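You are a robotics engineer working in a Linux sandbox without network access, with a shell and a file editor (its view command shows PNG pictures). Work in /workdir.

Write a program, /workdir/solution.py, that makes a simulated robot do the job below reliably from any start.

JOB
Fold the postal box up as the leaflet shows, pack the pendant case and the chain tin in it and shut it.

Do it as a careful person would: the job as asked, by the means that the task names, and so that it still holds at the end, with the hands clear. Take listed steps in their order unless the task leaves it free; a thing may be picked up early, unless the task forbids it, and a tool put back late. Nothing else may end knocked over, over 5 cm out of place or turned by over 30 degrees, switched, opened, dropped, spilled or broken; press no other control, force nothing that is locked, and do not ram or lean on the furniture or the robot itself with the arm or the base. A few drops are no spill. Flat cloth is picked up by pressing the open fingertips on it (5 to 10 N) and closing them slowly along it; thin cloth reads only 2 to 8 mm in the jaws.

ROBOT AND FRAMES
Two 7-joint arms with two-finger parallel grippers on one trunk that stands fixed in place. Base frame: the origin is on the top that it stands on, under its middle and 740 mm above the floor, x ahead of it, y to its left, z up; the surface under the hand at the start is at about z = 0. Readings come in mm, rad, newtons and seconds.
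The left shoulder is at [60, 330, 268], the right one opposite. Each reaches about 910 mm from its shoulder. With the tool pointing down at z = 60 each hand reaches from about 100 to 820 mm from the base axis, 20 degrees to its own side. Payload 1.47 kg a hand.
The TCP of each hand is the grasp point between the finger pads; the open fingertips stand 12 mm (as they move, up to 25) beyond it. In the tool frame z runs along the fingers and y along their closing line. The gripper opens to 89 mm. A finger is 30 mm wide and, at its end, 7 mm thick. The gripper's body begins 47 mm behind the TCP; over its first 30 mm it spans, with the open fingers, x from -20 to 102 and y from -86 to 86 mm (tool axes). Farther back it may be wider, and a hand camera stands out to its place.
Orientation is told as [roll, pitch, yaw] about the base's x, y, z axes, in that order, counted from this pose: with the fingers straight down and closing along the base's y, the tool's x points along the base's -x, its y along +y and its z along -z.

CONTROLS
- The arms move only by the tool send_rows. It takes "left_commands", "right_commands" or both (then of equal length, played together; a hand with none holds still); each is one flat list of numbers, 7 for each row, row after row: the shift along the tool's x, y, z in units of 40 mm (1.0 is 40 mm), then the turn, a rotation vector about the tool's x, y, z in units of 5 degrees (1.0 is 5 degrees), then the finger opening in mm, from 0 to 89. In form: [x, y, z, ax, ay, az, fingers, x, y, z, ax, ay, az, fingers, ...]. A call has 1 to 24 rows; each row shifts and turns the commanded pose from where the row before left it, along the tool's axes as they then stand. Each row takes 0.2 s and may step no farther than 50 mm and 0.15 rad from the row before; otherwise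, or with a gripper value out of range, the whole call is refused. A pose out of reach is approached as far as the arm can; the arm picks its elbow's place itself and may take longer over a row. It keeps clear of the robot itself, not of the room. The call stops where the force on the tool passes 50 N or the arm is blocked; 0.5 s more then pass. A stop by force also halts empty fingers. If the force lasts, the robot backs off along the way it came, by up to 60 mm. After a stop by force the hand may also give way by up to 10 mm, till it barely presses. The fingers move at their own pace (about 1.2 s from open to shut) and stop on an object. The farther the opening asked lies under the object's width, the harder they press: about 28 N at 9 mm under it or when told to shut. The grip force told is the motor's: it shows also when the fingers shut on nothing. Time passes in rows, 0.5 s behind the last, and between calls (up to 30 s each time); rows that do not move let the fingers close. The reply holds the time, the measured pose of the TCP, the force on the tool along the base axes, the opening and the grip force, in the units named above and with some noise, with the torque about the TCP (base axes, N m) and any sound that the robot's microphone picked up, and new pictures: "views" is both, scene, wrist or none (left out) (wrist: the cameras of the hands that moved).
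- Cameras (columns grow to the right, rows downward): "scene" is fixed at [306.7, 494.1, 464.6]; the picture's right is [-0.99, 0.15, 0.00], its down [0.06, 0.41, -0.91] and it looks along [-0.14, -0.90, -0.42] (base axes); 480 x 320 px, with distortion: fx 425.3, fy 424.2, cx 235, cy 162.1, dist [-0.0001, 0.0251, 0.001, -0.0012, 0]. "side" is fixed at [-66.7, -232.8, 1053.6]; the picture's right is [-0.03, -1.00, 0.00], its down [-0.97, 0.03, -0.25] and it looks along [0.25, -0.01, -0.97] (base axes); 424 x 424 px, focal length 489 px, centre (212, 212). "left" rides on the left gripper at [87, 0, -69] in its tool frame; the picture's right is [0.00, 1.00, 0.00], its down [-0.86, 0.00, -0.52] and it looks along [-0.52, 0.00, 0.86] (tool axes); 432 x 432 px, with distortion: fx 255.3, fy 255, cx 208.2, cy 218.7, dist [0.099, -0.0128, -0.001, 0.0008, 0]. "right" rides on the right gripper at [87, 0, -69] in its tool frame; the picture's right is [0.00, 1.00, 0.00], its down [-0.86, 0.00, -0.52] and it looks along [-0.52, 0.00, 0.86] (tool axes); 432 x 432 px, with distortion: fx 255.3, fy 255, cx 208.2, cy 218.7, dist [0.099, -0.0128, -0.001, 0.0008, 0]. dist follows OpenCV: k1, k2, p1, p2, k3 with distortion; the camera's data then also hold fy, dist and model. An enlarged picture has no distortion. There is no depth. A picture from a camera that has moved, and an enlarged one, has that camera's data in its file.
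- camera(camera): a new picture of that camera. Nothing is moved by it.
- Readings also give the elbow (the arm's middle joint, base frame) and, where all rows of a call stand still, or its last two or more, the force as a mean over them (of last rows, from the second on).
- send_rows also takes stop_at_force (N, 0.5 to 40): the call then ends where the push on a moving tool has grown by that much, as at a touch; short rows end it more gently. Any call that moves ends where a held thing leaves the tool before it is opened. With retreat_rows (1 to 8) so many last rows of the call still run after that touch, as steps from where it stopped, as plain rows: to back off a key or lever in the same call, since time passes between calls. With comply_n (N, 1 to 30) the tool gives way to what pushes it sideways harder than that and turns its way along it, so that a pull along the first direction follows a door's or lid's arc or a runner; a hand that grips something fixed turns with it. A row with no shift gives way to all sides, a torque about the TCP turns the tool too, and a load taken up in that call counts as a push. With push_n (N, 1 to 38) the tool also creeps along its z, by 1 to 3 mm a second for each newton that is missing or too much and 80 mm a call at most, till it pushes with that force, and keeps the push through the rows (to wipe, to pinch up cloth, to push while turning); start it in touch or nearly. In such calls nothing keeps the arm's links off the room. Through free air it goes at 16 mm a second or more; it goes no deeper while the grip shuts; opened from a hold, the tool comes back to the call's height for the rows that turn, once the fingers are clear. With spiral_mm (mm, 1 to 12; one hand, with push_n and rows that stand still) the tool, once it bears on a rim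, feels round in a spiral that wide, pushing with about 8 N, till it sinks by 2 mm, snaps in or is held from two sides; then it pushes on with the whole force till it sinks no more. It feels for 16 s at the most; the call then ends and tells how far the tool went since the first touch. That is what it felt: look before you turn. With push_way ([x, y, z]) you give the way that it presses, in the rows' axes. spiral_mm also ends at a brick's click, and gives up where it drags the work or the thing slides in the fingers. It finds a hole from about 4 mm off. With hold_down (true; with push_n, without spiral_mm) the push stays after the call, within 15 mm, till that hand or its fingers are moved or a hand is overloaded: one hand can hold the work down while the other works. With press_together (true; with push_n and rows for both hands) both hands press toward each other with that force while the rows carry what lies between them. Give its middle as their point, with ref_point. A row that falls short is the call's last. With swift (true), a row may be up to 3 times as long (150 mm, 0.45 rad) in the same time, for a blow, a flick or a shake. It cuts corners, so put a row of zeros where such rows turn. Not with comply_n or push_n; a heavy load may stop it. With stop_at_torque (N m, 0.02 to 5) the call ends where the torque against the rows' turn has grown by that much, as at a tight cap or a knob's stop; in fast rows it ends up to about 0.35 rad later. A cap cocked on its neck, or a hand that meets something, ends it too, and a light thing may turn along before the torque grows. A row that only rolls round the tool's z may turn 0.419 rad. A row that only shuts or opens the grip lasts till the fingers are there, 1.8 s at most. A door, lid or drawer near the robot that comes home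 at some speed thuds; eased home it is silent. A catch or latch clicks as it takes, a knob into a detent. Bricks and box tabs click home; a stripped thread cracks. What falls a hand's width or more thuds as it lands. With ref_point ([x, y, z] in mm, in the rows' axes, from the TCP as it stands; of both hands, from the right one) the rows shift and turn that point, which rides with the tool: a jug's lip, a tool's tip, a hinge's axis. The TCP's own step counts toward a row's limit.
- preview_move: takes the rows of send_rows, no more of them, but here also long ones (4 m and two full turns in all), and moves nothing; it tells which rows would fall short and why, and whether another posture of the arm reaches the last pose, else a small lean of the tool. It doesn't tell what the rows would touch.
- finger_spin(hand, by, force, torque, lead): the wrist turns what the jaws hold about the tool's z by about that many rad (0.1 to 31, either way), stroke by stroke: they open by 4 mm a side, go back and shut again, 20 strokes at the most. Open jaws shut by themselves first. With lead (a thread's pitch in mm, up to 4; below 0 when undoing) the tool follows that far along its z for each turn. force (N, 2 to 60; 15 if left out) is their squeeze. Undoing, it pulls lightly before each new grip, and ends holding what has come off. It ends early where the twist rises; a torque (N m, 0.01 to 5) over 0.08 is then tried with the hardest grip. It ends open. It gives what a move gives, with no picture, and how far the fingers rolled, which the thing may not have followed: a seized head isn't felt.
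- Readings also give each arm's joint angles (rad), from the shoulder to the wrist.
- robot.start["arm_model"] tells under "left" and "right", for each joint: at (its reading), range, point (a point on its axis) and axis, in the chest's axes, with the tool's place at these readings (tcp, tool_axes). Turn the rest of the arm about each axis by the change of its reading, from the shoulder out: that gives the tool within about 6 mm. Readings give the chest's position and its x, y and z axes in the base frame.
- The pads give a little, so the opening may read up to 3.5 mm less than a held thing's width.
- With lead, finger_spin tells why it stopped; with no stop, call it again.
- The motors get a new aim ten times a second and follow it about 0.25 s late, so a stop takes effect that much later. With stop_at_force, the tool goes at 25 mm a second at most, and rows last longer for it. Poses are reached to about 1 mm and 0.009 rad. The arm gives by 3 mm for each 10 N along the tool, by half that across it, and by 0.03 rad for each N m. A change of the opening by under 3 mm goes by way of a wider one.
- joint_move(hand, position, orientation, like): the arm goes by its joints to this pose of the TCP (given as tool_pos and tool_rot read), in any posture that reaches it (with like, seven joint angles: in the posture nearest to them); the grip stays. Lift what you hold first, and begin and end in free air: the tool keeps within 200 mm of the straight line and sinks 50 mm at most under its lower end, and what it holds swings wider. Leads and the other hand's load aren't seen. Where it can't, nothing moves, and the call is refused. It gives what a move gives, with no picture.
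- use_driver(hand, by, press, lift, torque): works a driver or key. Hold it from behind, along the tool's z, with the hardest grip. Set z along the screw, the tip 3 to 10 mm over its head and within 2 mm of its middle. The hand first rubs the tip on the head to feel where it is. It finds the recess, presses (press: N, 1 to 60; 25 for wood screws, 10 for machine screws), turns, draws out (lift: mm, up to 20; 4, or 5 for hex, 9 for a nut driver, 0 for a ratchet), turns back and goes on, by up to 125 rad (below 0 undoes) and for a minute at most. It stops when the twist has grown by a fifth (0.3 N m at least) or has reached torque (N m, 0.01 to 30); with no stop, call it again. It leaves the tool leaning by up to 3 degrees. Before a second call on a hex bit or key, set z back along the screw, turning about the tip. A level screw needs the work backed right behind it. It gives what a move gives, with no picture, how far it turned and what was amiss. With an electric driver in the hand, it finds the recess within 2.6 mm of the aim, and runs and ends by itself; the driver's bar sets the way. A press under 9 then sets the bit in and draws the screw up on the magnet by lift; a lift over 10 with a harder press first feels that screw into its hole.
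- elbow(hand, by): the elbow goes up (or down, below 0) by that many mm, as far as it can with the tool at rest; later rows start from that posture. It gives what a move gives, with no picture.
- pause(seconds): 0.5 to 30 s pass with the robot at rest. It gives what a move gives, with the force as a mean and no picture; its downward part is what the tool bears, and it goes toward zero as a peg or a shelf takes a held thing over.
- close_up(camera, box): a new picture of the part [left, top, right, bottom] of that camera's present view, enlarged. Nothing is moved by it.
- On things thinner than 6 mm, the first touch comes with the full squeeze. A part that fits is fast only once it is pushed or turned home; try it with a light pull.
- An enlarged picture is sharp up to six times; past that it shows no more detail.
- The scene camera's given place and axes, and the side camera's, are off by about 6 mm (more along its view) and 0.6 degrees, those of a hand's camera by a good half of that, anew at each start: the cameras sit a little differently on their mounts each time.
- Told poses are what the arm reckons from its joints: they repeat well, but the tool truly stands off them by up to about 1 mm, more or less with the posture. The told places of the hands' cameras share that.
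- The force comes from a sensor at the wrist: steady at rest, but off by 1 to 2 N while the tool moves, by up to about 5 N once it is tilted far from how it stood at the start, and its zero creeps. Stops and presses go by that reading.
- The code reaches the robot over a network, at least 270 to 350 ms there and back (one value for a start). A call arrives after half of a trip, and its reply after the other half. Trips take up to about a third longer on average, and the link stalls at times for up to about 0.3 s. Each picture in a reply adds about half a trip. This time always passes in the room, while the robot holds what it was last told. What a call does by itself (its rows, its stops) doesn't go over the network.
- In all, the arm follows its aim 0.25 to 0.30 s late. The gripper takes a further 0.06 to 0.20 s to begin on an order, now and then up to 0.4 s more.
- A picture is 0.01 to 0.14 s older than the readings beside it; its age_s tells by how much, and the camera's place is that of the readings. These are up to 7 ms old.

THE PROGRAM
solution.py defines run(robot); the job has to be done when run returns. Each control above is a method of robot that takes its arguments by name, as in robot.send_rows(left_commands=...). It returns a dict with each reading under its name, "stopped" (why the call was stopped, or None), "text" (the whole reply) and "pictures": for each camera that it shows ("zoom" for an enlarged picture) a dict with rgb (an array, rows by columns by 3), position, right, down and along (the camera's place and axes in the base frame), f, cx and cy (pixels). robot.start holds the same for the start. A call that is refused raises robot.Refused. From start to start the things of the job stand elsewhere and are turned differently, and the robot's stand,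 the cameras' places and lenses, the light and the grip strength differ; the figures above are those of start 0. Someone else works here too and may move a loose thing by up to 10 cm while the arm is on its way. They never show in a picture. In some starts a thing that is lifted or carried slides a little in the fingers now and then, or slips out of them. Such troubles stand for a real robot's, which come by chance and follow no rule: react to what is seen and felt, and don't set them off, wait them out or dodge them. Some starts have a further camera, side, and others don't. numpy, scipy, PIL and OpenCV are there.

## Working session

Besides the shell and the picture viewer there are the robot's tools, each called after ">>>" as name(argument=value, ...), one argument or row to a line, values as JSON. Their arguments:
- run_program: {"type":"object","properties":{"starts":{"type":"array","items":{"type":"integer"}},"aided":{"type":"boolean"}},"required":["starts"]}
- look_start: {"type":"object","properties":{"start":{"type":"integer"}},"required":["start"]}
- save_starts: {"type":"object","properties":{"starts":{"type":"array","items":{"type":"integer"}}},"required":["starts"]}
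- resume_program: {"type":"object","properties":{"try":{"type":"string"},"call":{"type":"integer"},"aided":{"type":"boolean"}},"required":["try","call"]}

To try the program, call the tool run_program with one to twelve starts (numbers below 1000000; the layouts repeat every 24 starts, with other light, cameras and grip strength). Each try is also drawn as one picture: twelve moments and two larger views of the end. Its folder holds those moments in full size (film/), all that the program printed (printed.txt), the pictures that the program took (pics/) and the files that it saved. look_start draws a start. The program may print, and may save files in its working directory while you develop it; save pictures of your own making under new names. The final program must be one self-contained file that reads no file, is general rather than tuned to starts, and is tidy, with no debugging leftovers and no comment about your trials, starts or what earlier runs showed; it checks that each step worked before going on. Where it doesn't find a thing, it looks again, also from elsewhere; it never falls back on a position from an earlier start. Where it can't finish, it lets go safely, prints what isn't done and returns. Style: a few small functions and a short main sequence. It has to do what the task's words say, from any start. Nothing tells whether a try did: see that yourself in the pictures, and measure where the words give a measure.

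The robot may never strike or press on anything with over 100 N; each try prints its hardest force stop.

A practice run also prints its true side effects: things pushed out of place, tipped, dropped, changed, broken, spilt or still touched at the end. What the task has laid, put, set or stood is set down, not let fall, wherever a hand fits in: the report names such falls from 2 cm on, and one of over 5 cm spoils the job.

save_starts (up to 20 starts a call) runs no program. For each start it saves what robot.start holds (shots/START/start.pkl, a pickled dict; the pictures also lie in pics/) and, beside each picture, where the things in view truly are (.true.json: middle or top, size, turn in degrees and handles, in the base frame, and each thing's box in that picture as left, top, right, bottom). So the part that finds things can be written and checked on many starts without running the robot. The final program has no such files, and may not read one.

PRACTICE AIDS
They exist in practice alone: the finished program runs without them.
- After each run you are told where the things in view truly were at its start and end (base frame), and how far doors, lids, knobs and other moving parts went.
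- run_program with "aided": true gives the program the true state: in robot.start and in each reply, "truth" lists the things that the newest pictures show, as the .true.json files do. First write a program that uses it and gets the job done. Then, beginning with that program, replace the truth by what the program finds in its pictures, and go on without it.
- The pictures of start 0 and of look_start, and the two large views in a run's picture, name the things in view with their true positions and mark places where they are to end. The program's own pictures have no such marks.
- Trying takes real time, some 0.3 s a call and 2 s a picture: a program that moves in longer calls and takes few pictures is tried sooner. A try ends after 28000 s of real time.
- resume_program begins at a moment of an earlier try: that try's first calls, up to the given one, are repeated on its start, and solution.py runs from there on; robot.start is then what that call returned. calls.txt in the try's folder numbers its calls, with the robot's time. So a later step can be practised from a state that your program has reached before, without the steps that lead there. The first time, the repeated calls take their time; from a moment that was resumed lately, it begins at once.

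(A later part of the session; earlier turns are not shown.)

```bash
cd /workdir; cat lg.sh; W=175 ./lg.sh 047_start61 338 349; echo; W=175 ./lg.sh 047_start68 22 44;  echo; W=175 ./lg.sh 047_start69 96 140 | grep -v SNAP
```

```text
# lg.sh RUN [from to]: summary or detail
if [ -z "$2" ]; then grep -v '^#[0-9]* t[0-9]*    ' runs/$1/log.txt | grep -v SNAP | awk '!(/LOOK/ && !/=/ && / ok /)' | sed -e 's/array//g' -e 's/agree//' -e "s/[{}']//g" -e 's/  */ /g' | cut -c1-${W:-190}
else awk -v a=$2 -v b=$3 '{n=substr($1,2)+0} n>=a && n<=b' runs/$1/log.txt | sed -e 's/  */ /g' -e 's/\[ /[/g' | cut -c1-${W:-190}; fi
#338 t675 se l [-0. -10.8 3.1] F[2.9 -3.8 32. ] g0.0 e11 
#339 t676 se l [-0. -10.8 3. ] F[2.8 -3.7 32.1] g0.0 e11 r [0.2 292.2 118.7] F[0. 0. -0.1] g29.6 e0 
#340 t678 se l [-0.1 -10.8 3. ] F[2.7 -3.5 31.9] g0.0 e11 r [0.1 292.1 13.7] F[0.1 0.3 0.1] g29.6 e0 
#341 t680 se l [-0.1 -10.7 3. ] F[2.8 -3.6 31.9] g0.0 e11 r [0.4 293.4 3.8] F[3.9 4. 10.7] g30.0 e3 
#342 t681 se l [-0.1 -10.7 3. ] F[2.7 -3.9 32.1] g0.0 e11 r [-0.4 283.4 4.7] F[1.5 5.6 8.9] g30.4 e3 
#343 t682 se l [-0.1 -10.7 3. ] F[2.6 -3.6 32.1] g0.0 e11 r [-0.4 282.7 4.8] F[-0.6 9.1 2.3] g31.2 e2 
#344 t685 se l [-0.2 -10.8 3. ] F[2.6 -3.7 32. ] g0.0 e11 r [0.8 232.5 143.4] F[0.1 0.3 -0.3] g29.6 e1 
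#345 t687 se l [-0.2 -10.8 3. ] F[2.6 -3.8 32.1] g0.0 e11 r [1.1 288.5 131.3] F[0.1 0.1 -0.3] g29.6 e1 
#346 t689 se l [-0.1 -10.7 3. ] F[2.5 -3.5 32.1] g0.0 e11 r [0.3 295. 13.1] F[0. 0. 0.3] g29.6 e1 q3=-0.5 
#347 t690 se r [-1.4 281.6 16. ] F[0.2 -0.1 -0.1] g29.6 e147 q3=-0.5 STOP stopped in row 4 (left hand): the force on the tool passed its limit at 50 N (the readings are from a
#347 t690 !! Upset stopped in row 4 (left hand): the force on the tool passed its limit at 50 N (the readings are from after the stop); the commanded pose is now the measured 
#348 t693 se r [-1.7 282.1 115.4] F[-0.3 0.4 -0.4] g29.6 e1 q3=-0.4 
#349 t696 se l [0.5 -13.2 113.8] F[0.4 -0.3 -0.3] g0.0 e2 

#22 t54 se l [107.5 -81. 2.5] F[-0.4 4.3 9.4] g0.0 e5 
#23 t56 se l [106.9 -80.6 115. ] F[0.3 0.2 0. ] g0.0 e1 
#25 t56 LOOK 2 ok [153.3 -159.5 89.4] err [-0.7 -0.5 0.2] agree 127 17 
#26 t60 se r [-68.7 -157.2 305.6] F[0.3 -0.1 0.1] g0.0 e0 
#27 t62 jo l [223.2 95.9 249.5] F[0.2 0.6 -0.1] g0.0 e229 
#28 t64 jo r [64.8 -0. 114.9] F[0.6 -0.3 0.2] g0.0 e281 
#30 t64 LOOK 2 ok [151.6 -159.3 89.6] err [-0.6 1.2 0.3] agree 110 1 
#30 t64 ACT drag {} right {'pose': array([65., 0., 3.]), 'places': array([10.1, -31.6, -0. ])}
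#31 t67 se r [65.1 -0.2 114.7] F[0.2 -0.1 0.2] g0.0 e0 
#32 t69 se r [64.4 0.8 10.9] F[0.1 -0.1 0.5] g0.0 e1 
#33 t70 se r [65.2 0.6 3.3] F[-0.1 1.9 7.1] g0.0 e3 
#34 t71 se r [65.2 0.5 3.2] F[-0.7 -0. 10.1] g0.0 e4 
#35 t73 se r [74.8 -15.7 3.3] F[0.3 0.2 1.5] g0.0 e17 STOP stopped in row 5 (right hand): the force on the tool passed its limit at 50 N (the readings are from after the 
#35 t73 !! Upset stopped in row 5 (right hand): the force on the tool passed its limit at 50 N (the readings are from after the stop); the commanded pose is now the measured o
#36 t76 se r [74.4 -15.7 115.4] F[0.2 -0.2 -0.1] g0.0 e1 
#38 t76 LOOK 2 ok [161.4 -152.4 89.6] err [-0.4 1.4 0.2] agree 106 2 
#38 t76 SNAP ['right side', 'left side']
#39 t80 jo r [-43.4 -34.6 114.8] F[0.5 -0.1 0.2] g0.0 e119 
#40 t83 jo l [161.2 -35.1 114.9] F[0.4 0.3 0.1] g0.0 e201 
#42 t83 LOOK 2 ok [162. -150.8 89.4] err [1.2 0.8 0.1] agree 172 23 
#42 t83 ACT fold_side {'side': 1} left {'lean': 25, 'toward': 85, 'distance': 130, 'camera': 0, 'along': -35}
#43 t85 se r [-43.8 -35.4 114.4] F[0.4 -0.1 0.2] g0.0 e1 
#44 t87 se r [-44.1 -34.6 13.5] F[0.4 -0.2 0.3] g0.0 e1 

#96 t249 se l [28.5 139.9 29.9] F[-0.7 -0.8 -0.5] g2.9 e1 
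#97 t252 se l [24.3 118.4 29.6] F[-0.5 -0.8 -0.4] g2.9 e1 q3=-0.3 
#98 t254 se l [24.8 118.4 30.6] F[-0.7 -0.6 -0.4] g44.9 e1 
#99 t255 se l [24.1 118.5 114.8] F[-0.5 -0.7 -0.3] g44.9 e1 
#101 t255 LOOK 2 ok [240.9 166.7 87.3] err [1.8 -1.1 -0.1] agree 142 16 
#102 t259 se l [85.3 1.8 114. ] F[-0.2 0.9 -0.3] g0.0 e1 
#103 t263 jo l [42.9 -35.1 115.1] F[-0. 0.2 0.4] g0.0 e41 
#104 t265 jo r [-161.3 -34.5 115.1] F[-0.3 -0.4 -0.2] g0.0 e243 
#106 t265 LOOK 2 ok [239.6 165.8 87.3] err [1. 0.2 -0.1] agree 164 4 
#106 t265 ACT fold_side {'side': -1} right {'lean': 32, 'toward': 0, 'distance': 130, 'camera': 90, 'along': -35}
#107 t267 se l [43.2 -34.9 115.2] F[-0. 0.2 0.3] g0.0 e0 
#108 t269 se l [42.6 -35.9 23.8] F[0.3 1.9 5.8] g0.0 e11 STOP stopped in row 5 (left hand): the force on the tool passed its limit at 50 N (the readings are from after the 
#108 t269 !! Upset stopped in row 5 (left hand): the force on the tool passed its limit at 50 N (the readings are from after the stop); the commanded pose is now the measured 
#109 t272 se l [42.7 -34.7 113.9] F[0.1 0.2 0.2] g0.0 e2 
#112 t272 LOOK 2 ok [240.9 165.9 87.4] err [0.9 -0.1 -0. ] agree 182 4 ls=0/0 lfe=0/0 lbe=0/0
#113 t280 jo l [43.1 -35.2 115.1] F[-0. 0.1 0.4] g0.0 e1 
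#114 t281 jo r [-161.9 -34.9 115.4] F[-0.2 -0.3 -0.3] g0.0 e1 
#116 t281 LOOK 2 ok [241.1 166.1 87.5] err [1.2 -0.3 0. ] agree 185 6 
#116 t281 ACT fold_side {'side': -1} right {'lean': 32, 'toward': 0, 'distance': 130, 'camera': -90, 'along': -35}
#117 t283 se l [42.9 -35.1 115. ] F[0.1 0.1 0.5] g0.0 e1 
#118 t285 se l [41.7 -35.7 24.1] F[0.1 2.5 6.3] g0.0 e11 STOP stopped in row 5 (left hand): the force on the tool passed its limit at 50 N (the readings are from after the 
#118 t285 !! Upset stopped in row 5 (left hand): the force on the tool passed its limit at 50 N (the readings are from after the stop); the commanded pose is now the measured 
#119 t288 se l [41.8 -34.8 114.7] F[0.2 0.2 0.6] g0.0 e1 
#122 t288 LOOK 2 ok [241.2 166.1 87.4] err [0.7 -0.4 0.1] agree 192 10 ls=0/0 lfe=0/0 lbe=0/0
#123 t294 jo l [21.7 -34.7 115.2] F[0.4 0.3 0.4] g0.0 e20 
#124 t295 jo r [-162.1 -34.7 115.4] F[0. -0.5 -0.4] g0.0 e0 
#126 t295 LOOK 2 ok [240.7 165.8 87.4] err [0.3 0.2 0.1] agree 161 0 
#126 t295 ACT fold_side {'side': -1} right {'lean': 32, 'toward': 0, 'distance': 108, 'camera': 0, 'along': -35}
#127 t297 se l [22.1 -35.2 115.2] F[0.4 0.2 0.3] g0.0 e1 
#128 t299 se l [21.8 -34.9 19.1] F[0.5 0.6 0.4] g0.0 e0 
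#129 t301 se l [21.2 -35.4 10.1] F[4.7 1.6 27.1] g0.0 e10 
#130 t302 se l [21.2 -35.4 10. ] F[4.4 2.1 33.7] g0.0 e12 
#131 t304 se l [21.2 -35.4 10. ] F[4.5 2.1 33.6] g0.0 e12 r [-161.5 -35.4 115.3] F[-0.1 -0.6 -0.4] g0.0 e1 
#132 t305 se l [21.2 -35.5 10. ] F[4.3 2.3 33.6] g0.0 e13 r [-161.9 -35.5 10.2] F[0. -0.3 0. ] g0.0 e1 
#133 t307 se l [21. -35.5 10.1] F[4.2 2. 33.4] g0.0 e13 r [-162.3 -34.8 -0.1] F[-1.5 -0.3 5.8] g0.0 e3 
#134 t309 se l [21. -35.5 10.1] F[4.1 1.9 33.3] g0.0 e13 r [-153.3 -35.5 0. ] F[-9.7 -0.5 4.1] g0.0 e6 
#135 t310 se l [21. -35.5 10.1] F[4.2 1.9 33.5] g0.0 e13 r [-153.3 -35.3 0.1] F[-11.8 -2.1 1.1] g0.0 e8 
#136 t313 se l [21.3 -35.5 10. ] F[4.3 2. 33.3] g0.0 e13 r [-141.9 -35.4 32.6] F[-11. -0.7 3.7] g0.0 e6 
#137 t314 se l [21.3 -35.5 10. ] F[4.5 2.2 33.4] g0.0 e13 r [-160. -34.9 19.4] F[-0.1 -0.6 -0.1] g0.0 e1 
#138 t319 se l [21.2 -35.6 10. ] F[4.7 2.2 33.5] g0.0 e13 r [-103.6 -35. 25. ] F[-4.4 -1.4 1.1] g0.0 e2 
#139 t321 se l [21.3 -35.6 10. ] F[4.5 2. 33.1] g0.0 e13 r [-71.3 -34.8 23.3] F[-12.7 1.5 18.2] g0.0 e8 
#140 t331 pa l [21.3 -35.6 10. ] F[4.7 2. 33.2] g0.0 e13 r [-68.5 -34.7 18.7] F[-3.6 -1.5 6.7] g0.0 e4 
```

```bash
cd /workdir; wc -l src/*.py; cat src/1_arm.py src/2_box.py
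```

```text
  190 src/1_arm.py
   77 src/2_box.py
  168 src/3_see.py
  164 src/4_room.py
  441 src/5_steps.py
  289 src/6_plan.py
  181 src/7_drive.py
   96 src/8_route.py
  367 src/9_job.py
 1973 total
"""Folds a postal box, packs the pendant case and the chain tin in it, and shuts it.

The hand cameras map the table and follow the box. Each fold is written once, in the frame of the
box, and is first sketched against the map to choose the hands and a place where both have room.
Lengths are in mm and forces in N; angles are in degrees, except those of the joints.
"""
import copy
import heapq
from collections import namedtuple
from functools import lru_cache, partial
from itertools import product

import cv2
import numpy as np
from scipy import ndimage, sparse
from scipy.sparse.csgraph import dijkstra
from scipy.spatial.transform import Rotation

HANDS = ("left", "right")
OTHER = {"left": "right", "right": "left"}
UP = np.array([0.0, 0.0, 1.0])


class Failure(Exception):
    """The job cannot go on."""


class Upset(Exception):
    """A step met something unforeseen and has to begin anew."""


# ---------------------------------------------------------------- geometry

def sin(angle):
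    return np.sin(np.radians(angle))


def cos(angle):
    return np.cos(np.radians(angle))


def heading(angle):
    """Level unit vector at this angle from x."""
    return np.array([cos(angle), sin(angle), 0.0])


def unit(vectors):
    return vectors / np.maximum(np.linalg.norm(vectors, axis=-1, keepdims=True), 1e-9)


def turn(axis, angle):
    """Rotation matrices about one axis by one or many angles."""
    cross = np.cross(np.eye(3), axis)
    angle = np.asarray(angle, float)[..., None, None]
    return np.eye(3) + sin(angle) * cross + (1 - cos(angle)) * (cross @ cross)


def to_base(place, points):
    """Points of a frame at place (x, y, yaw) in the base frame; either may be many."""
    place = np.asarray(place, float)
    shift = place * [1, 1, 0]
    return points @ np.swapaxes(turn(UP, place[..., 2]), -1, -2) + shift[..., None, :]


def tool(camera, lean=0.0, toward=0.0):
    """Axes of a tool that points down, camera to one heading, its body leaning toward another."""
    upright = np.stack([heading(camera), heading(camera - 90), -UP], axis=1)
    return turn(heading(toward + 90), lean) @ upright


def tip_length(grip):
    """How far the fingertips stand beyond the TCP at this opening."""
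    return np.interp(grip, [0, 20, 30, 45, 60, 70, 80, 89], [24.6, 25.4, 25, 23.8, 21, 18.8, 15.8, 12.4])


class Pose(namedtuple("Pose", "tip axes grip load", defaults=(0.0, (0.0, 0.0, 0.0)))):
    """Where the fingertips are, the tool's axes, the opening, and the force that the tool bears."""

    @property
    def tcp(self):
        return self.tip - self.axes[..., 2] * tip_length(self.grip)

    def moved(self, shift):
        return self._replace(tip=self.tip + shift, load=np.zeros(3))

    def bearing(self, load):
        return self._replace(load=np.asarray(load, float))

    def opened(self, grip):
        shift = self.axes[..., 2] * (tip_length(grip) - tip_length(self.grip))
        return self._replace(tip=self.tip + shift, grip=grip)

    def seen_from(self, place):
        """This pose of a frame at place (one or many) in the base frame."""
        spin = turn(UP, np.asarray(place, float)[..., 2])
        tip = to_base(place, np.asarray(self.tip, float)[None])[..., 0, :]
        return Pose(tip, spin @ self.axes, self.grip, spin @ self.load)


# ---------------------------------------------------------------- kinematics

SHOULDER = {"left": np.array([60.0, 330.0, 268.0]), "right": np.array([60.0, -330.0, 268.0])}
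SENSE = {"left": np.array([-1, 1, -1, 1, -1, 1, -1]), "right": np.ones(7)}
LINKS = np.array([[0, 0, 0], [0, 0, 293], [52.5, 0, 0], [-77.5, 0, 342.5], [0, 0, 0], [-76, 0, 97], [0, 0, 150]])
JOINT_AXES = np.eye(3)[[2, 1, 2, 1, 2, 1, 2]]
JOINT_GIVE = np.array([0.5, 0.9, 1.5, 1.1, 0.8, 1.6, 0.0]) * 1e-6
TOOL_FLIP = np.diag([-1.0, -1.0, 1.0])
TOOL_DOWN = np.diag([-1.0, 1.0, -1.0])

# Balls that cover the arm: link, centre (mirrored in y) and radius.
ARM_BALLS = [(0, 0, 62, -5, 54), (1, 0, 60, 70, 52), (1, 0, 0, 150, 52), (2, 0, 0, -80, 50), (2, 48, 46, -5, 50),
             (3, -40, 52, 50, 45), (3, -72, 22, 105, 45), (3, -77, 0, 160, 43), (4, 0, 0, -125, 43),
             (4, 0, 22, -70, 40), (4, 0, 40, -8, 45), (5, -35, 0, 0, 47), (5, -76, 0, 0, 44), (5, -76, 0, 50, 43)]
ARM_BALLS = np.array(sorted({(k, x, side * y, z, r) for k, x, y, z, r in ARM_BALLS for side in (1, -1)}))
ARM_PARTS = len(ARM_BALLS)
UPPER_ARM = int((ARM_BALLS[:, 0] < 2).sum())


def hand_balls(grip):
    """Balls that cover the gripper and its camera, in the tool frame."""
    half, tip = grip / 2, tip_length(grip)
    pairs = [(0, half + 2, tip - 15, 16), (0, half + 10, tip - 42, 18), (0, max(33, half + 22), -40, 21),
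             (11, 27, -70, 28), (-11, 27, -70, 28)]
    singles = [(0, 0, -105, 42), (0, 0, -140, 42), (-38, 0, -100, 23), (58, 0, -102, 18), (91, 0, -80, 26)]
    return np.array([(x, side * y, z, r) for x, y, z, r in pairs for side in (1, -1)] + singles)


def hand_at(pose):
    balls = hand_balls(pose.grip)
    return pose.tcp + balls[:, :3] @ pose.axes.T, balls[:, 3]


def link_frames(hand, joints):
    """Origin and axes of each link, and last of the tool, for one or many postures."""
    angles = np.degrees(joints) * SENSE[hand]
    origin, axes, frames = np.broadcast_to(SHOULDER[hand], angles.shape[:-1] + (3,)), np.eye(3), []
    for k in range(7):
        axes = axes @ turn(JOINT_AXES[k], angles[..., k])
        frames.append((origin, axes))
        origin = origin + axes @ LINKS[k]
    return frames + [(origin, axes @ TOOL_FLIP)]


def body(hand, joints, grip):
    """Centres and radii of the balls that cover an arm and its hand."""
    groups = [ARM_BALLS[ARM_BALLS[:, 0] == k, 1:] for k in range(7)] + [hand_balls(grip)]
    centres = [origin[..., None, :] + balls[:, :3] @ np.swapaxes(axes, -1, -2)
               for (origin, axes), balls in zip(link_frames(hand, joints), groups)]
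    return np.concatenate(centres, axis=-2), np.concatenate(groups)[:, 3]


def gaps_between(one, other):
    """Gap between each ball of one body and each of another."""
    (a, a_size), (b, b_size) = one, other
    square = (a * a).sum(-1)[..., None] + (b * b).sum(-1)[..., None, :] - 2 * a @ np.swapaxes(b, -1, -2)
    return np.sqrt(np.maximum(square, 0)) - a_size[:, None] - b_size


def solve(hand, pose):
    """Joints that reach a pose (one or many) with the elbow up, and how many rad they have to spare."""
    upper, lower = np.hypot(52.5, 293), np.hypot(77.5, 342.5)
    along = pose.axes[..., 2]
    hub = pose.tcp - 247 * along - SHOULDER[hand]
    forearm = unit(hub * [1, 1, 0])
    for _ in range(10):
        offset = unit(forearm - along * (forearm * along).sum(-1, keepdims=True))
        x, y, z = np.moveaxis(hub - 76 * offset, -1, 0)
        stretch = (x * x + y * y + z * z - upper ** 2 - lower ** 2) / (2 * upper * lower)
        bend = np.arccos(np.clip(stretch, -1, 1))
        q1 = np.arctan2(y, x)
        q2 = np.arctan2(np.hypot(x, y), z) - np.arctan2(lower * np.sin(bend), upper + lower * np.cos(bend)) - 0.1773
        q4 = bend + 0.3998
        forearm = np.stack([np.sin(q2 + q4) * np.cos(q1), np.sin(q2 + q4) * np.sin(q1), np.cos(q2 + q4)], -1)
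    elbow_axis = np.stack([-np.sin(q1), np.cos(q1), 0 * q1], -1)
    wrist_axis = unit(np.cross(forearm, along))
    q5 = np.arctan2((np.cross(elbow_axis, wrist_axis) * forearm).sum(-1), (elbow_axis * wrist_axis).sum(-1))
    q6 = np.arccos(np.clip((forearm * along).sum(-1), -1, 1))
    q7 = np.arctan2(-(pose.axes[..., 0] * wrist_axis).sum(-1), (pose.axes[..., 0] * offset).sum(-1))
    settled = np.where((offset * np.cross(along, wrist_axis)).sum(-1) > 0.9998, 1, -1)
    inward = q1 * SENSE[hand][0]
    spare = np.min([2.4 + inward, 1.85 - inward, 3.1 - q4, bend - 0.4, 1.7 - abs(q5), q6 - 0.27, 2.85 - abs(q7), settled], axis=0)
    return np.stack([q1, q2, 0 * q1, q4, q5, q6, q7], -1) * SENSE[hand], spare


def compliance(hand, joints):
    """How many mm the fingertips give for each N."""
    *frames, (tcp, axes) = link_frames(hand, joints)
    tip = tcp + 25 * axes[:, 2]
    arms = np.array([np.cross(frame @ axis, tip - origin) for (origin, frame), axis in zip(frames, JOINT_AXES)])
    return 0.12 * np.eye(3) + 0.16 * np.outer(axes[:, 2], axes[:, 2]) + arms.T * JOINT_GIVE @ arms
# ---------------------------------------------------------------- the box

# The box frame stands under the middle of the floor, x to the right side and y toward the lid.
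# A panel hangs on its parent by a crease that lies `start` from that middle toward the heading `out`.
Panel = namedtuple("Panel", "parent out start outline")
CARD = 3.0
WALL_TOP = 54.6


def mirrored(half):
    return half + [(-x, y) for x, y in half[::-1]]


def cut_out():
    """The panels of the flat blank, each after its parent."""
    panels = {
        "floor": Panel(None, -90, -71.6, mirrored([(86.5, -71.6), (86.5, 71.6)])),
        "front wall": Panel("floor", -90, 71.6, mirrored([(88, -71.6), (88, -123.2)])),
        "wall top": Panel("front wall", -90, 123.2, mirrored([(84, -123.2), (84, -130)])),
        "inner wall": Panel("wall top", -90, 130, mirrored([(84, -130), (81.5, -179)])),
        "back wall": Panel("floor", 90, 71.6, mirrored([(86.5, 71.6), (86.5, 122.6)])),
        "lid": Panel("back wall", 90, 122.6, mirrored([(82.5, 122.6), (82.5, 255.7)])),
        "flap": Panel("lid", 90, 255.7, mirrored([(77.5, 255.7), (65.5, 298.5)])),
    }
    side = np.array([(86.5, -68.5), (138, -68.5), (138, 68.5), (86.5, 68.5)])
    ear = np.array([(89.8, 68.3), (136, 68.3), (136, 107), (126, 127), (89.8, 127)])
    wing = np.array([(82, 128), (98, 135), (112, 152), (125, 174), (125, 231), (82, 247.5)])
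    for name, across, out in (("right", 1, 0), ("left", -1, 180)):
        panels[f"{name} side"] = Panel("floor", out, 86.5, side * [across, 1])
        panels[f"{name} front ear"] = Panel(f"{name} side", -90, 68.3, ear * [across, -1])
        panels[f"{name} back ear"] = Panel(f"{name} side", 90, 68.3, ear * [across, 1])
        panels[f"{name} wing"] = Panel("lid", out, 82, wing * [across, 1])
    return panels


PANELS = cut_out()


def fold(angles):
    """For each panel, the rotation and shift that take it from the flat blank to these fold angles."""
    moves = {None: (np.eye(3), np.zeros(3))}
    for name, panel in PANELS.items():
        spin, shift = moves[panel.parent]
        own = turn(heading(panel.out - 90), angles.get(name, 0.0))
        crease = heading(panel.out) * panel.start + UP * CARD / 2
        moves[name] = spin @ own, shift + spin @ (crease - own @ crease)
    return moves


@lru_cache(None)
def flat_rim(name, spacing):
    """Corners of a flat panel in its mid plane, and points along its rim with their directions."""
    corners = np.array([(x, y, CARD / 2) for x, y in PANELS[name].outline])
    points, directions = [], []
    for start, end in zip(corners, np.roll(corners, -1, axis=0)):
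        count = int(np.ceil(np.linalg.norm(end - start) / spacing))
        points += [start + (end - start) * (k + 0.5) / count for k in range(count)]
        directions += [unit(end - start)] * count
    return corners, np.array(points), np.array(directions)


def shape(angles, spacing=8):
    """The folded box: corners by panel, and rim points with their directions and panel normals."""
    moves, corners, points, directions, normals = fold(angles), [], [], [], []
    for name in PANELS:
        (spin, shift), (flat_corners, rim, along) = moves[name], flat_rim(name, spacing)
        corners.append(flat_corners @ spin.T + shift)
        points.append(rim @ spin.T + shift)
        directions.append(along @ spin.T)
        normals.append(np.tile(spin[:, 2], (len(rim), 1)))
    return corners, np.vstack(points), np.vstack(directions), np.vstack(normals)


def box_points(angles):
    """A few hundred points that outline the folded box."""
    corners, rim, _, _ = shape(angles, 30)
    return np.vstack(corners + [rim])
```

```bash
cd /workdir; cat src/5_steps.py
```

```text
# ---------------------------------------------------------------- the steps, in the frame of the box

HOVER = 115.0
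PAD = 15.5
# The outer profile of a finger: thickness against distance from its end.
FINGER = np.array([(0, 0), (3, 0), (6, 3), (13, 10), (13, 40)], float)
SIDE_NAME = {1: "right", -1: "left"}


def above(pose, height=HOVER):
    return pose.moved(UP * (height - pose.tip[2]))


def on_card(spot, axes, height=CARD):
    """Shut fingers whose lowest edge rests on a level surface."""
    return Pose(np.r_[spot[:2], height + abs(axes[2, 0]) * 15 + abs(axes[2, 1]) * 3.5], axes)


def hold(hand, pose, load, way=None):
    """Comes to a pose from above, or by the given way, and presses there."""
    hand.move(way[:1] if way else [above(pose)])
    hand.move((way or []) + [pose.moved(UP * 8)], step=12 if way else 25)
    hand.tare()
    hand.move([pose, pose.bearing(0.75 * load)], step=4)
    hand.check_support(load[2] / 3 - 3)
    hand.press(load)


def let_go(hand, pose):
    hand.move([pose.moved(UP), pose.moved(UP * 12)], step=8)
    hand.move([pose.moved(UP * 12 - pose.axes[:, 2] * 100)])


def behind(crease, out, distance, lean, toward, camera):
    """A fingertip on the card in line with a fold; the headings count from the one away from the fold."""
    return on_card(crease - heading(out) * distance, tool(out + 180 + camera, lean, out + 180 + toward))


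def hold_behind(hand, crease, out, **holding):
    pose = behind(crease, out, **holding)
    hold(hand, pose, UP * 32 - heading(out) * 4)
    return pose


def hold_lid(hand, crease, out, **holding):
    """Eases the raised lid down onto the table, as the empty box rocks back with it, and holds it there.
    Returns the way that lets it up again."""
    pose, pivot = behind(crease, out, **holding), np.array([0, 71.6, 0])
    arc = [Pose(pivot + turn(heading(0), angle) @ (pose.tip + UP * 3 - pivot), turn(heading(0), angle / 2) @ pose.axes) for angle in (10, 22, 34, 46)]
    arc.append(arc[-1].moved(-60 * arc[-1].axes[:, 2]))
    hold(hand, pose, UP * 32 - heading(out) * 4, arc[::-1])
    return [pose.moved(UP), pose.moved(UP * 6)] + arc


def lift_edge(hand, crease, out, width, preload, angle, sag=0.0, finger=None):
    """Raises a panel, unless it is up already, by the friction of a fingertip pressed against its edge;
    a panel that bends gets shorter by `sag` mm a degree. A `finger` other than the side of the shut ones is
    a pose about its touching point. Returns the pose function of that point: distance from the crease, and height."""
    outward, weighed = heading(out), finger is None
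    finger = finger or Pose(outward * PAD, tool(out))

    def at(distance, height):
        return finger.moved(crease + outward * distance + UP * height)

    def lifting(a):
        radial, tangent = outward * cos(a) + UP * sin(a), UP * cos(a) - outward * sin(a)
        reach = width - sag * a
        return at(reach * cos(a) + 1.5 * sin(a), table + reach * sin(a)).moved(extra).bearing(radial * preload - tangent * 210 / width)

    hand.move([at(width + 8, HOVER)])
    for _ in range(3):
        hand.move([at(width + 8, 10)], step=25)
        hand.tare()
        hand.move([at(width + 8, 0).bearing(UP * 5)], step=4)
        tip, force = hand.feel()
        table, load = tip[2] - finger.tip[2] - (force[2] < 1.5), UP * 2.5 + outward * preload
        hand.move([at(width + 4, table).bearing(UP * 2.5), at(width, table).bearing(UP * 2.5 + outward * 1.5),
                   at(width, table).bearing(load)], step=4)
        extra = hand.press(load + outward)
        error, _, ridden = (hand.feel()[0] - at(width, table).tip) @ tool(out) * [1, 1, -1]
        if error > 7 or table > 2.5 or ridden > 2:
            raise Upset("the fingertip missed the edge")
        if error < -7:
            hand.move([at(width + 6, 3)], step=8)
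            return at
        hand.move([lifting(a) for a in np.linspace(0, angle, 9)[1:]], step=max(6, width / 10))
        force = hand.feel()[1]
        crease = crease + outward * error
        hand.move([at(width * cos(angle) + 7, width * sin(angle) - 4), at(width + 6, width * sin(angle) - 12)], step=12)
        if force @ outward > preload + 4.5:
            raise Upset("the panel does not bend at its crease")
        if np.linalg.norm(force) > 2.5 or not weighed:
            return at
        preload += 1.5
    raise Upset("the edge slips off the fingertip")


def stand_up(hand, crease, out, width):
    """Lifts a short panel, gets under it and pushes it upright."""
    at, outward = lift_edge(hand, crease, out, width, 11, 38), heading(out)
    hand.move([at(width + 6, 3), at(width - 1, 3).bearing(outward * 7), at(width * 0.92, 12).bearing(outward * 7),
               at(width * 0.75, 21).bearing(outward * 5), at(width * 0.4, 25), at(0, 26)], step=6)
    return at


def overfold(hand, at, out, radius, angle, last_load):
    """Bends an upright panel on, so that it springs back to upright."""
    arc = [at(radius * cos(a) - 1.5 * sin(a), 1.5 + radius * sin(a) - 1.5 * cos(a)) for a in np.r_[125:angle:15, angle]]
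    hand.move([pose.bearing(heading(out) * 2 + UP * 2) for pose in arc[:-1]] + [arc[-1].bearing(last_load)], step=6)


def fold_side(work, aid, side, along, **holding):
    out = 90 - 90 * side
    crease = np.array([86.5 * side, along, 0])
    held = hold_behind(aid, crease, out, **holding)
    at = stand_up(work, crease, out, 51.5)
    overfold(work, at, out, 38, 151, heading(out) * 4 + UP * 12)
    work.wait(9)
    work.move([at(30, 26), at(30, HOVER)], step=15)
    let_go(aid, held)


def pinch(hand, pose, opening):
    hand.move([above(pose.opened(opening))])
    hand.move([above(pose.opened(opening), 65)])
    hand.move([pose.opened(opening)], step=12)
    hand.grip(0)


def unpinch(hand, pose, opening):
    hand.grip(opening)
    hand.move([above(pose.opened(opening))], step=25)


def fold_ear(work, aid, side, end, lean, camera):
    """One hand pinches the side while the other sweeps its ear round, nearly flat against it."""
    held = Pose(np.array([86.5 * side, (22 * sin(lean) / cos(lean) - 46) * end, 30]), tool(-90 * end, lean, -90 * end))
    axes = tool(90 * end + camera, 8, 90 * end)

    def pushing(angle):
        ear = np.array([-side * sin(angle), end * cos(angle), 0])
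        ahead = np.array([-side * cos(angle), -end * sin(angle), 0])
        back = 1.5 + 13 * abs(ahead @ axes[:, 1]) + PAD * abs(ahead @ axes[:, 0])
        return Pose(np.array([86.5 * side, 68.3 * end, 16]) + 38 * ear - back * ahead, axes)

    pinch(aid, held, 50)
    work.move([above(pushing(-95))])
    work.move([above(pushing(-95), 65)])
    work.move([pushing(-95)], step=12)
    work.check_free()
    work.move([pushing(a) for a in np.r_[-75, -55, -30:170:15, 170]], step=7)
    work.move([pushing(a) for a in range(150, 45, -15)], step=12)
    work.move([above(pushing(60))], step=25)
    unpinch(aid, held, 50)


def raise_front(work, aid, flip, slant, lean, camera):
    """The far edge is lifted a little; then the pad of a slanting finger gets under the wall and stands it up."""
    crease, outward = np.array([0, -71.6, 0]), heading(-90)

    def at(distance, height, part=1.0):
        tip = crease + outward * (distance - 38 * cos(slant)) + UP * (height + 38 * sin(slant))
        return Pose(tip, tool(-90 + (flip + 90) * part, slant * part, -90), 76)

    def under(angle):
        radial, tangent = outward * cos(angle) + UP * sin(angle), UP * cos(angle) - outward * sin(angle)
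        ramp = max(90 - slant, angle)
        spot = 53 * radial - 1.5 * tangent + UP * 1.5 - 10 * (outward * cos(ramp) + UP * sin(ramp))
        return at(spot @ outward, spot[2]).bearing(radial * 2 - tangent * 5)

    held = hold_behind(aid, crease, -90, distance=107.6, lean=lean, toward=0, camera=camera)
    lift_edge(work, crease, -90, 107.4, 8, 42, sag=0.06)
    work.move([at(150, 70, 1 / 3), at(135, 70, 2 / 3), at(118, 60)])
    work.move([at(118, 5)], step=20)
    work.move([at(60, 4)] + [under(angle) for angle in (15, 25, 35, 45, 55, 70, 80, 89)], step=6)
    away = under(55).moved(-110 * under(55).axes[:, 2])
    work.move([under(70).moved(0), under(55).moved(0), away], step=15)
    let_go(aid, held)


def roll_front(work, aid, flip, lean, camera):
    """Open fingers roll the inner wall over the ears, pinch the double wall and press its tabs home.
    The pinch strokes upward, which eases the tabs over the floor."""

    def at(inward, height, tilt, grip):
        tip = np.array([0, -71.6 + inward - grip / 2 * cos(tilt), height - grip / 2 * sin(tilt)])
        return Pose(tip, tool(flip, tilt, -90), grip)

    def along(angle):
        return np.array([-cos(angle), sin(angle)])

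    def touching(wall, bend, distance):
        normal = along(wall + bend + 90)
        profile = FINGER @ [[cos(25), sin(25)], [-sin(25), cos(25)]]
        spot = [0, 1.5] + 51.6 * along(wall) + 6.8 * along(wall + 0.7 * bend) + distance * along(wall + bend) - 1.5 * normal
        return at(*(spot - profile[np.argmax(profile @ normal)]), 25, 50)

    held = hold_behind(aid, np.array([0, -71.6, 0]), -90, distance=107.6, lean=lean, toward=0, camera=camera)
    work.move([above(at(-112, 60, 25, 50), 150)])
    work.move([at(-112, 60, 25, 50)], step=25)
    roll = (45, 15, 34), (58, 18, 34), (70, 22, 34), (80, 28, 34), (84, 42, 37), (82, 58, 40), (81, 74, 41), (80, 90, 41)
    work.move([touching(*angles) for angles in roll] + [at(37, 52, 20, 48), at(35, 40, 14, 44)], step=5, swing=2.3)
    nearer = held.moved([0, -29, 0])
    aid.move([held.moved(UP * 5), nearer.moved(UP * 5), nearer], step=10)
    aid.move([nearer.bearing(UP * 28)], step=4)
    aid.press(UP * 28)
    work.move([at(31, 30, 9, 37), at(28, 20, 4, 33), at(27, 9, 0, 29)], step=5, swing=2.3)
    wall = Pose(np.array([0, -68.2, 16]), tool(flip))
    for _ in range(4):
        work.move([wall.moved([0, 6, -6]), wall.bearing([0, 5, -9])], step=1.6)
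        if work.width() < 12:
            break
        work.grip(work.width() + 5)
        work.move([at(work.width() - 3, 9, 0, work.width())], step=5)
    work.move([wall], step=4)
    work.grip(0)
    work.check_width(12, 6)
    let_go(aid, nearer)
    work.move([wall.moved(-2 * UP).bearing(UP * 12)], step=4)
    work.grip(30)
    work.move([above(wall.opened(30), 75)], step=25)
    top = Pose(np.array([0, -66, WALL_TOP]), tool(flip))
    work.grip(0)
    work.move([top.moved(UP * 7)])
    work.move([top, top.bearing(UP * 28)], step=2.5)
    work.move([top.moved(UP * 2), above(top)], step=15)


def fold_wing(work, aid, side, **holding):
    out = 90 - 90 * side
    crease = np.array([82 * side, 202, 0])
    way_up = hold_lid(aid, crease, out, **holding)
    at = stand_up(work, crease, out, 43)
    overfold(work, at, out, 33, 168, heading(out) + UP * 4)
    work.wait(2)
    work.move([at(-10, 35), at(25, 35), at(25, HOVER)], step=15)
    aid.move(way_up, step=9)


def fold_flap(work, aid, **holding):
    """The flap is bent only to upright: what springs back of it keeps the lid shut."""
    crease = np.array([0, 255.7, 0])
    way_up = hold_lid(aid, crease, 90, **holding)
    at = stand_up(work, crease, 90, 42.8)
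    work.move([at(35, 26), at(35, HOVER)], step=15)
    aid.move(way_up, step=9)


def front_edge(inward, height, lean):
    """Shut fingers that lean out over the front wall, given by their inner edge."""
    axes = tool(-90, lean, -90)
    return Pose(np.array([0, inward, height]) + PAD * axes[:, 0], axes)


def raise_back(work, aid, flip, **holding):
    """The far edge is lifted a little, so that a slanting finger gets under it. Then the flap is pinched
    and swung up, under a pull that keeps the lid in line with the back wall."""
    crease = np.array([0, 71.6, 0])

    def radial(angle):
        return np.array([0, cos(angle), sin(angle)])

    def pad(distance, angle, lean, grip=30, depth=0):
        tip = crease + distance * radial(angle) + grip / 2 * radial(180 - lean) - depth * radial(90 - lean)
        return Pose(tip, tool(flip, lean, 90), grip)

    def taut(angle):
        return pad(reach - (angle - 45) / 25, angle, min(90 - angle, 38), 0).bearing(-6 * radial(angle) - 1.5 * radial(angle + 90))

    held = hold_behind(aid, crease, 90, **holding)
    finger = pad(0, 0, 14).moved(-crease)
    crease = lift_edge(work, crease, 90, 226.9, 9, 38, sag=0.03, finger=finger)(0, 1.5).tip - finger.tip
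    work.move([pad(236, 0.5, 38)], step=20)
    work.move([pad(227 - 0.085 * angle, angle, 38, depth=17) for angle in (4, 12, 20, 28, 35, 42)], step=12)
    work.tare()
    work.grip(0)
    work.check_width(4, 2.5)
    work.press(-6 * radial(45))
    reach = np.linalg.norm(work.feel()[0] - crease)
    work.move([taut(a) for a in range(50, 87, 6)], step=14)
    work.wait(3)
    work.move([taut(a).moved(0) for a in (76, 66, 56, 47)], step=20)
    work.grip(30)
    work.move([pad(275, 43, 35)], step=15)
    let_go(aid, held)


def shut_lid(work, aid, flip):
    """One hand brings the lid over and straddles the back corner; the other tucks the flap in."""
    back_crease, lid_crease = np.array([71.6, 1.5]), np.array([71.6, 52.6])

    def at(spot, lean):
        return Pose(np.array([0, spot[0] + 40 * cos(lean), spot[1] - 40 * sin(lean)]), tool(flip, lean, 90), 80)

    def under(crease, distance, angle):
        normal = np.array([sin(angle), -cos(angle)])
        profile = FINGER[:4] @ [[-cos(38), sin(38)], [sin(38), cos(38)]]
        touching = profile[3 if angle < 60 else np.argmin(profile @ normal)]
        return at(crease + distance * heading(angle)[:2] + 1.5 * normal - touching, 38)

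    def lid(ajar, load=(0, 0, 0)):
        lean = min(38, ajar + 15)
        spot = 73.6 - 80 * cos(lean)
        return at((spot, 52.6 + (1.5 + (71.6 - spot) * sin(ajar)) / cos(ajar)), lean).bearing(load)

    def flap(ajar, bend, distance, lean, load=(0, 0, 0)):
        a, b = 180 - ajar, 180 - ajar + bend
        spot = lid_crease + 133.1 * heading(a)[:2] + distance * heading(b)[:2] + 1.5 * heading(b - 90)[:2]
        return front_edge(*spot, lean).bearing(load)

    held = front_edge(-70.2 + 31 * cos(35), WALL_TOP + 31 * sin(35), 35)
    hold(aid, held, np.array([0, -1, 22]))
    work.move([above(under(back_crease, 250, 30), 215)])
    work.move([under(back_crease, *spot) for spot in ((250, 30), (195, 27), (171, 30))], step=15)
    work.move([under(back_crease, *spot) for spot in ((171, 42), (166, 55), (158, 68), (152, 82))]
              + [under(lid_crease, *spot) for spot in ((100, 97), (97, 112))], step=10)
    work.move([under(lid_crease, 93, 127), under(lid_crease, 88, 137)], step=6)
    aid.move([held, held.moved(UP * 4), front_edge(-115, 80, 35), front_edge(-120, 125, 35)], step=10)
    work.move([lid(32, (0, 1, 2)), lid(25, (0, 1, 2))], step=5)
    aid.move([flap(25, 25, 36, 35)], step=10)
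    aid.move([flap(25, 45, 34, 35), flap(25, 62, 33, 33, (0, -1, 1)), flap(25, 80, 33, 28, (0, -3, 1))], step=5)
    tuck = (0, -3, 0)
    work.move([lid(24, (0, 2, 1))], step=4, partner=[flap(24, 95, 33, 22, tuck), flap(24, 108, 33, 15, tuck)])
    work.move([lid(19, (0, 2.5, 2))], step=3, partner=[flap(19, 108, 29, 15, tuck)])
    work.move([lid(14, (0, 2.5, 4))], step=3, partner=[flap(14, 104, 17, 15, tuck)])
    work.move([lid(12, (0, 0, 3))], step=4, partner=[front_edge(-80, 70, 15)])
    aid.move([front_edge(-110, HOVER, 15)], step=20)
    work.move([lid(ajar, (0, 1, 5)) for ajar in (8, 4, 2)], step=3)
    work.move([lid(3), at((2, 66), 15), at((20, 130), 15)], step=8)


def press_lid(work, aid, camera, lean, along):
    """A fingertip that bridges lid and front wall brings the lid down flush."""
    pose = on_card((along, -60), tool(camera, lean), WALL_TOP)
    work.move([above(pose)])
    work.move([pose.moved(UP * 22)], step=20)
    work.move([pose, pose.bearing(UP * 16)], step=3)
    work.move([pose.moved(UP * 3), above(pose)], step=15)


def grasp(spot, floor, camera, lean, width):
    """Fingers that hold a thing which lies on this floor."""
    return on_card(spot, tool(camera, lean, camera), floor + 4)._replace(grip=width)


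def pick_up(work, aid, floor, **grasping):
    pose = grasp((0, 0), floor, **grasping)
    wide = pose.opened(pose.grip + 24)
    work.move([above(wide)])
    work.move([wide.moved(UP * 24)], step=20)
    work.lower(wide)
    excess = work.feel()[0][2] - pose.tip[2]
    if excess > 12:
        raise Upset("a finger came down on something")
    work.move([wide.moved(UP * max(excess - 2, 0))])
    work.clasp(pose.grip)
    work.move([above(pose, 80)], step=15)
    work.check_width(pose.grip, 6)


def set_down(work, aid, spot, floor, **grasping):
    """Lowers a held thing till it lies on the floor, and lets it go."""
    pose = grasp(spot, floor, **grasping)
    work.move([above(pose, 85)])
    work.move([pose.moved(UP * 22)], step=15)
    work.lower(pose.moved(-6 * UP))
    work.check_width(pose.grip, 6)
    work.grip(pose.grip + 14)
    work.move([above(pose.opened(pose.grip + 14))], step=20)


def drag(work, aid, pose, places):
    """A fingertip pressed on the flat blank draws it along, though not all the way."""
    hold(work, pose, UP * 8)
    work.move([pose.seen_from(place).bearing(UP * 8 - 4 * unit(places[-1])) for place in places], step=12)
    work.move([above(pose.seen_from(places[-1]))], step=20)


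def nudge(work, aid, pose, places):
    """A fingertip on the table pushes an edge of the flat blank round."""
    clear = pose.moved(10 * pose.axes[:, 0] * np.sign(pose.axes[:, 0] @ pose.tip))
    work.move([above(clear)])
    work.move([clear.moved(UP * 10)], step=25)
    work.tare()
    work.move([clear.bearing(UP * 4)], step=4)
    work.move([pose.seen_from(place).bearing(UP * 3) for place in places], step=8)
    work.move([clear.moved(UP * 2).seen_from(places[-1]), above(clear.seen_from(places[-1]))], step=15)


def slide(work, aid, pose, places):
    """Takes the box through these places by a wall that stands."""
    pinch(work, pose, 45)
    work.check_width(7, 5.5)
    work.move([pose.moved(UP / 2).seen_from(place) for place in places], step=16, swing=4)
    unpinch(work, pose.seen_from(places[-1]), 45)


# A step has ways to be done, the angles that it leaves, the least angles that show it done,
# the angles that cannot change any more once it is done, and those that the box passes through meanwhile.
Step = namedtuple("Step", "name act options result proof locks passing thing", defaults=({}, {}, None))
RAISED, ROCKED, UPRIGHT = {"back wall": 36, "lid": 8}, {"floor": 42, "back wall": 42, "lid": 0}, {"back wall": 87}
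LEANS = (0, -15, 12, -28, 20, 26)
STEEP = [dict(lean=lean, camera=0) for lean in (27, 35)]


def varied(options, **choices):
    return [{**option, **dict(zip(choices, values))} for values in product(*choices.values()) for option in options]


def holds(*distances):
    leans = [dict(lean=lean, toward=toward) for lean, toward in ((20, 0), (0, 0), (22, 45), (22, -45), (25, 85), (25, -85), (32, 0))]
    return varied(leans, distance=distances, camera=(0, 45, -45, 90, -90, 130, -130))


def packing(thing, across):
    """The step that puts a thing into the box, by the grasps that fit between its walls."""
    rim = box_points({"left side": 90, "right side": 90, **ROLL.result, **RAISED})
    cameras = (0, 180) if len(thing.yaws) > 1 else (0, 180, 30, -30, 150, -150)
    grasps = varied([dict(spot=(across, 2), floor=CARD, width=thing.width)], lean=LEANS, camera=cameras)
    grasps = [way for way in grasps if gaps_between(hand_at(grasp(**way)), (rim, np.zeros(len(rim)))).min() > 2]
    return Step(thing.name, set_down, grasps, {}, {}, thing=thing)


SIDES = [Step(f"{name} side", partial(fold_side, side=side), varied(holds(108, 130), along=(0, 35, -35)),
              {f"{name} side": 90, f"{name} front ear": -25, f"{name} back ear": -25}, {f"{name} side": 78}) for side, name in SIDE_NAME.items()]
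EARS = [Step(f"{name} {word} ear", partial(fold_ear, side=side, end=end), varied([{}], lean=(15, 25), camera=(0, 30, -30, 60, -60)),
             {f"{name} {word} ear": 85}, {f"{name} {word} ear": 50})
        for side, name in SIDE_NAME.items() for end, word in ((-1, "front"), (1, "back"))]
FRONT = Step("front wall", raise_front, varied(STEEP, flip=(0, -180), slant=(35, 28)), {"front wall": 45, "wall top": 14, "inner wall": 2}, {"front wall": 28})
ROLL = Step("inner wall", roll_front, varied(STEEP, flip=(0, 180)), {"front wall": 90, "wall top": 90, "inner wall": 90},
            {"front wall": 75, "wall top": 40, "inner wall": 60},
            {"front wall": 89.5, "wall top": 93, "inner wall": 86, **{f"{name} {part}": 90 for name in HANDS for part in ("side", "front ear")}})
BACK = Step("back wall", raise_back, varied(holds(62, 82), flip=(0, 180)), RAISED, {"back wall": 18}, passing=UPRIGHT)
WINGS = [Step(f"{name} wing", partial(fold_wing, side=side), holds(110, 128), {f"{name} wing": 90}, {f"{name} wing": 78}, passing=ROCKED)
         for side, name in SIDE_NAME.items()]
FLAP = Step("flap", fold_flap, holds(80, 100), {"flap": 45}, {"flap": 28}, passing=ROCKED)
SHUT = Step("lid", shut_lid, varied([{}], flip=(0, 180)), {"back wall": 87, "lid": 91, "flap": 88}, {"back wall": 78, "lid": 78},
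            {"flap": 88, **{f"{name} {part}": 90 for name in HANDS for part in ("wing", "back ear")}}, UPRIGHT)
FLUSH = Step("lid's edge", press_lid, varied([{}], lean=(0, 15, -15, 30, -30), along=(0, 35, -35), camera=(-90, 90)), {"lid": 92}, {"lid": 86})
PACKING = [packing(thing, across) for thing, across in zip(THINGS, (38, -38))]
STAGES = [SIDES, EARS, [FRONT], [ROLL], [BACK], WINGS, [FLAP], PACKING, [SHUT], [FLUSH]]
```

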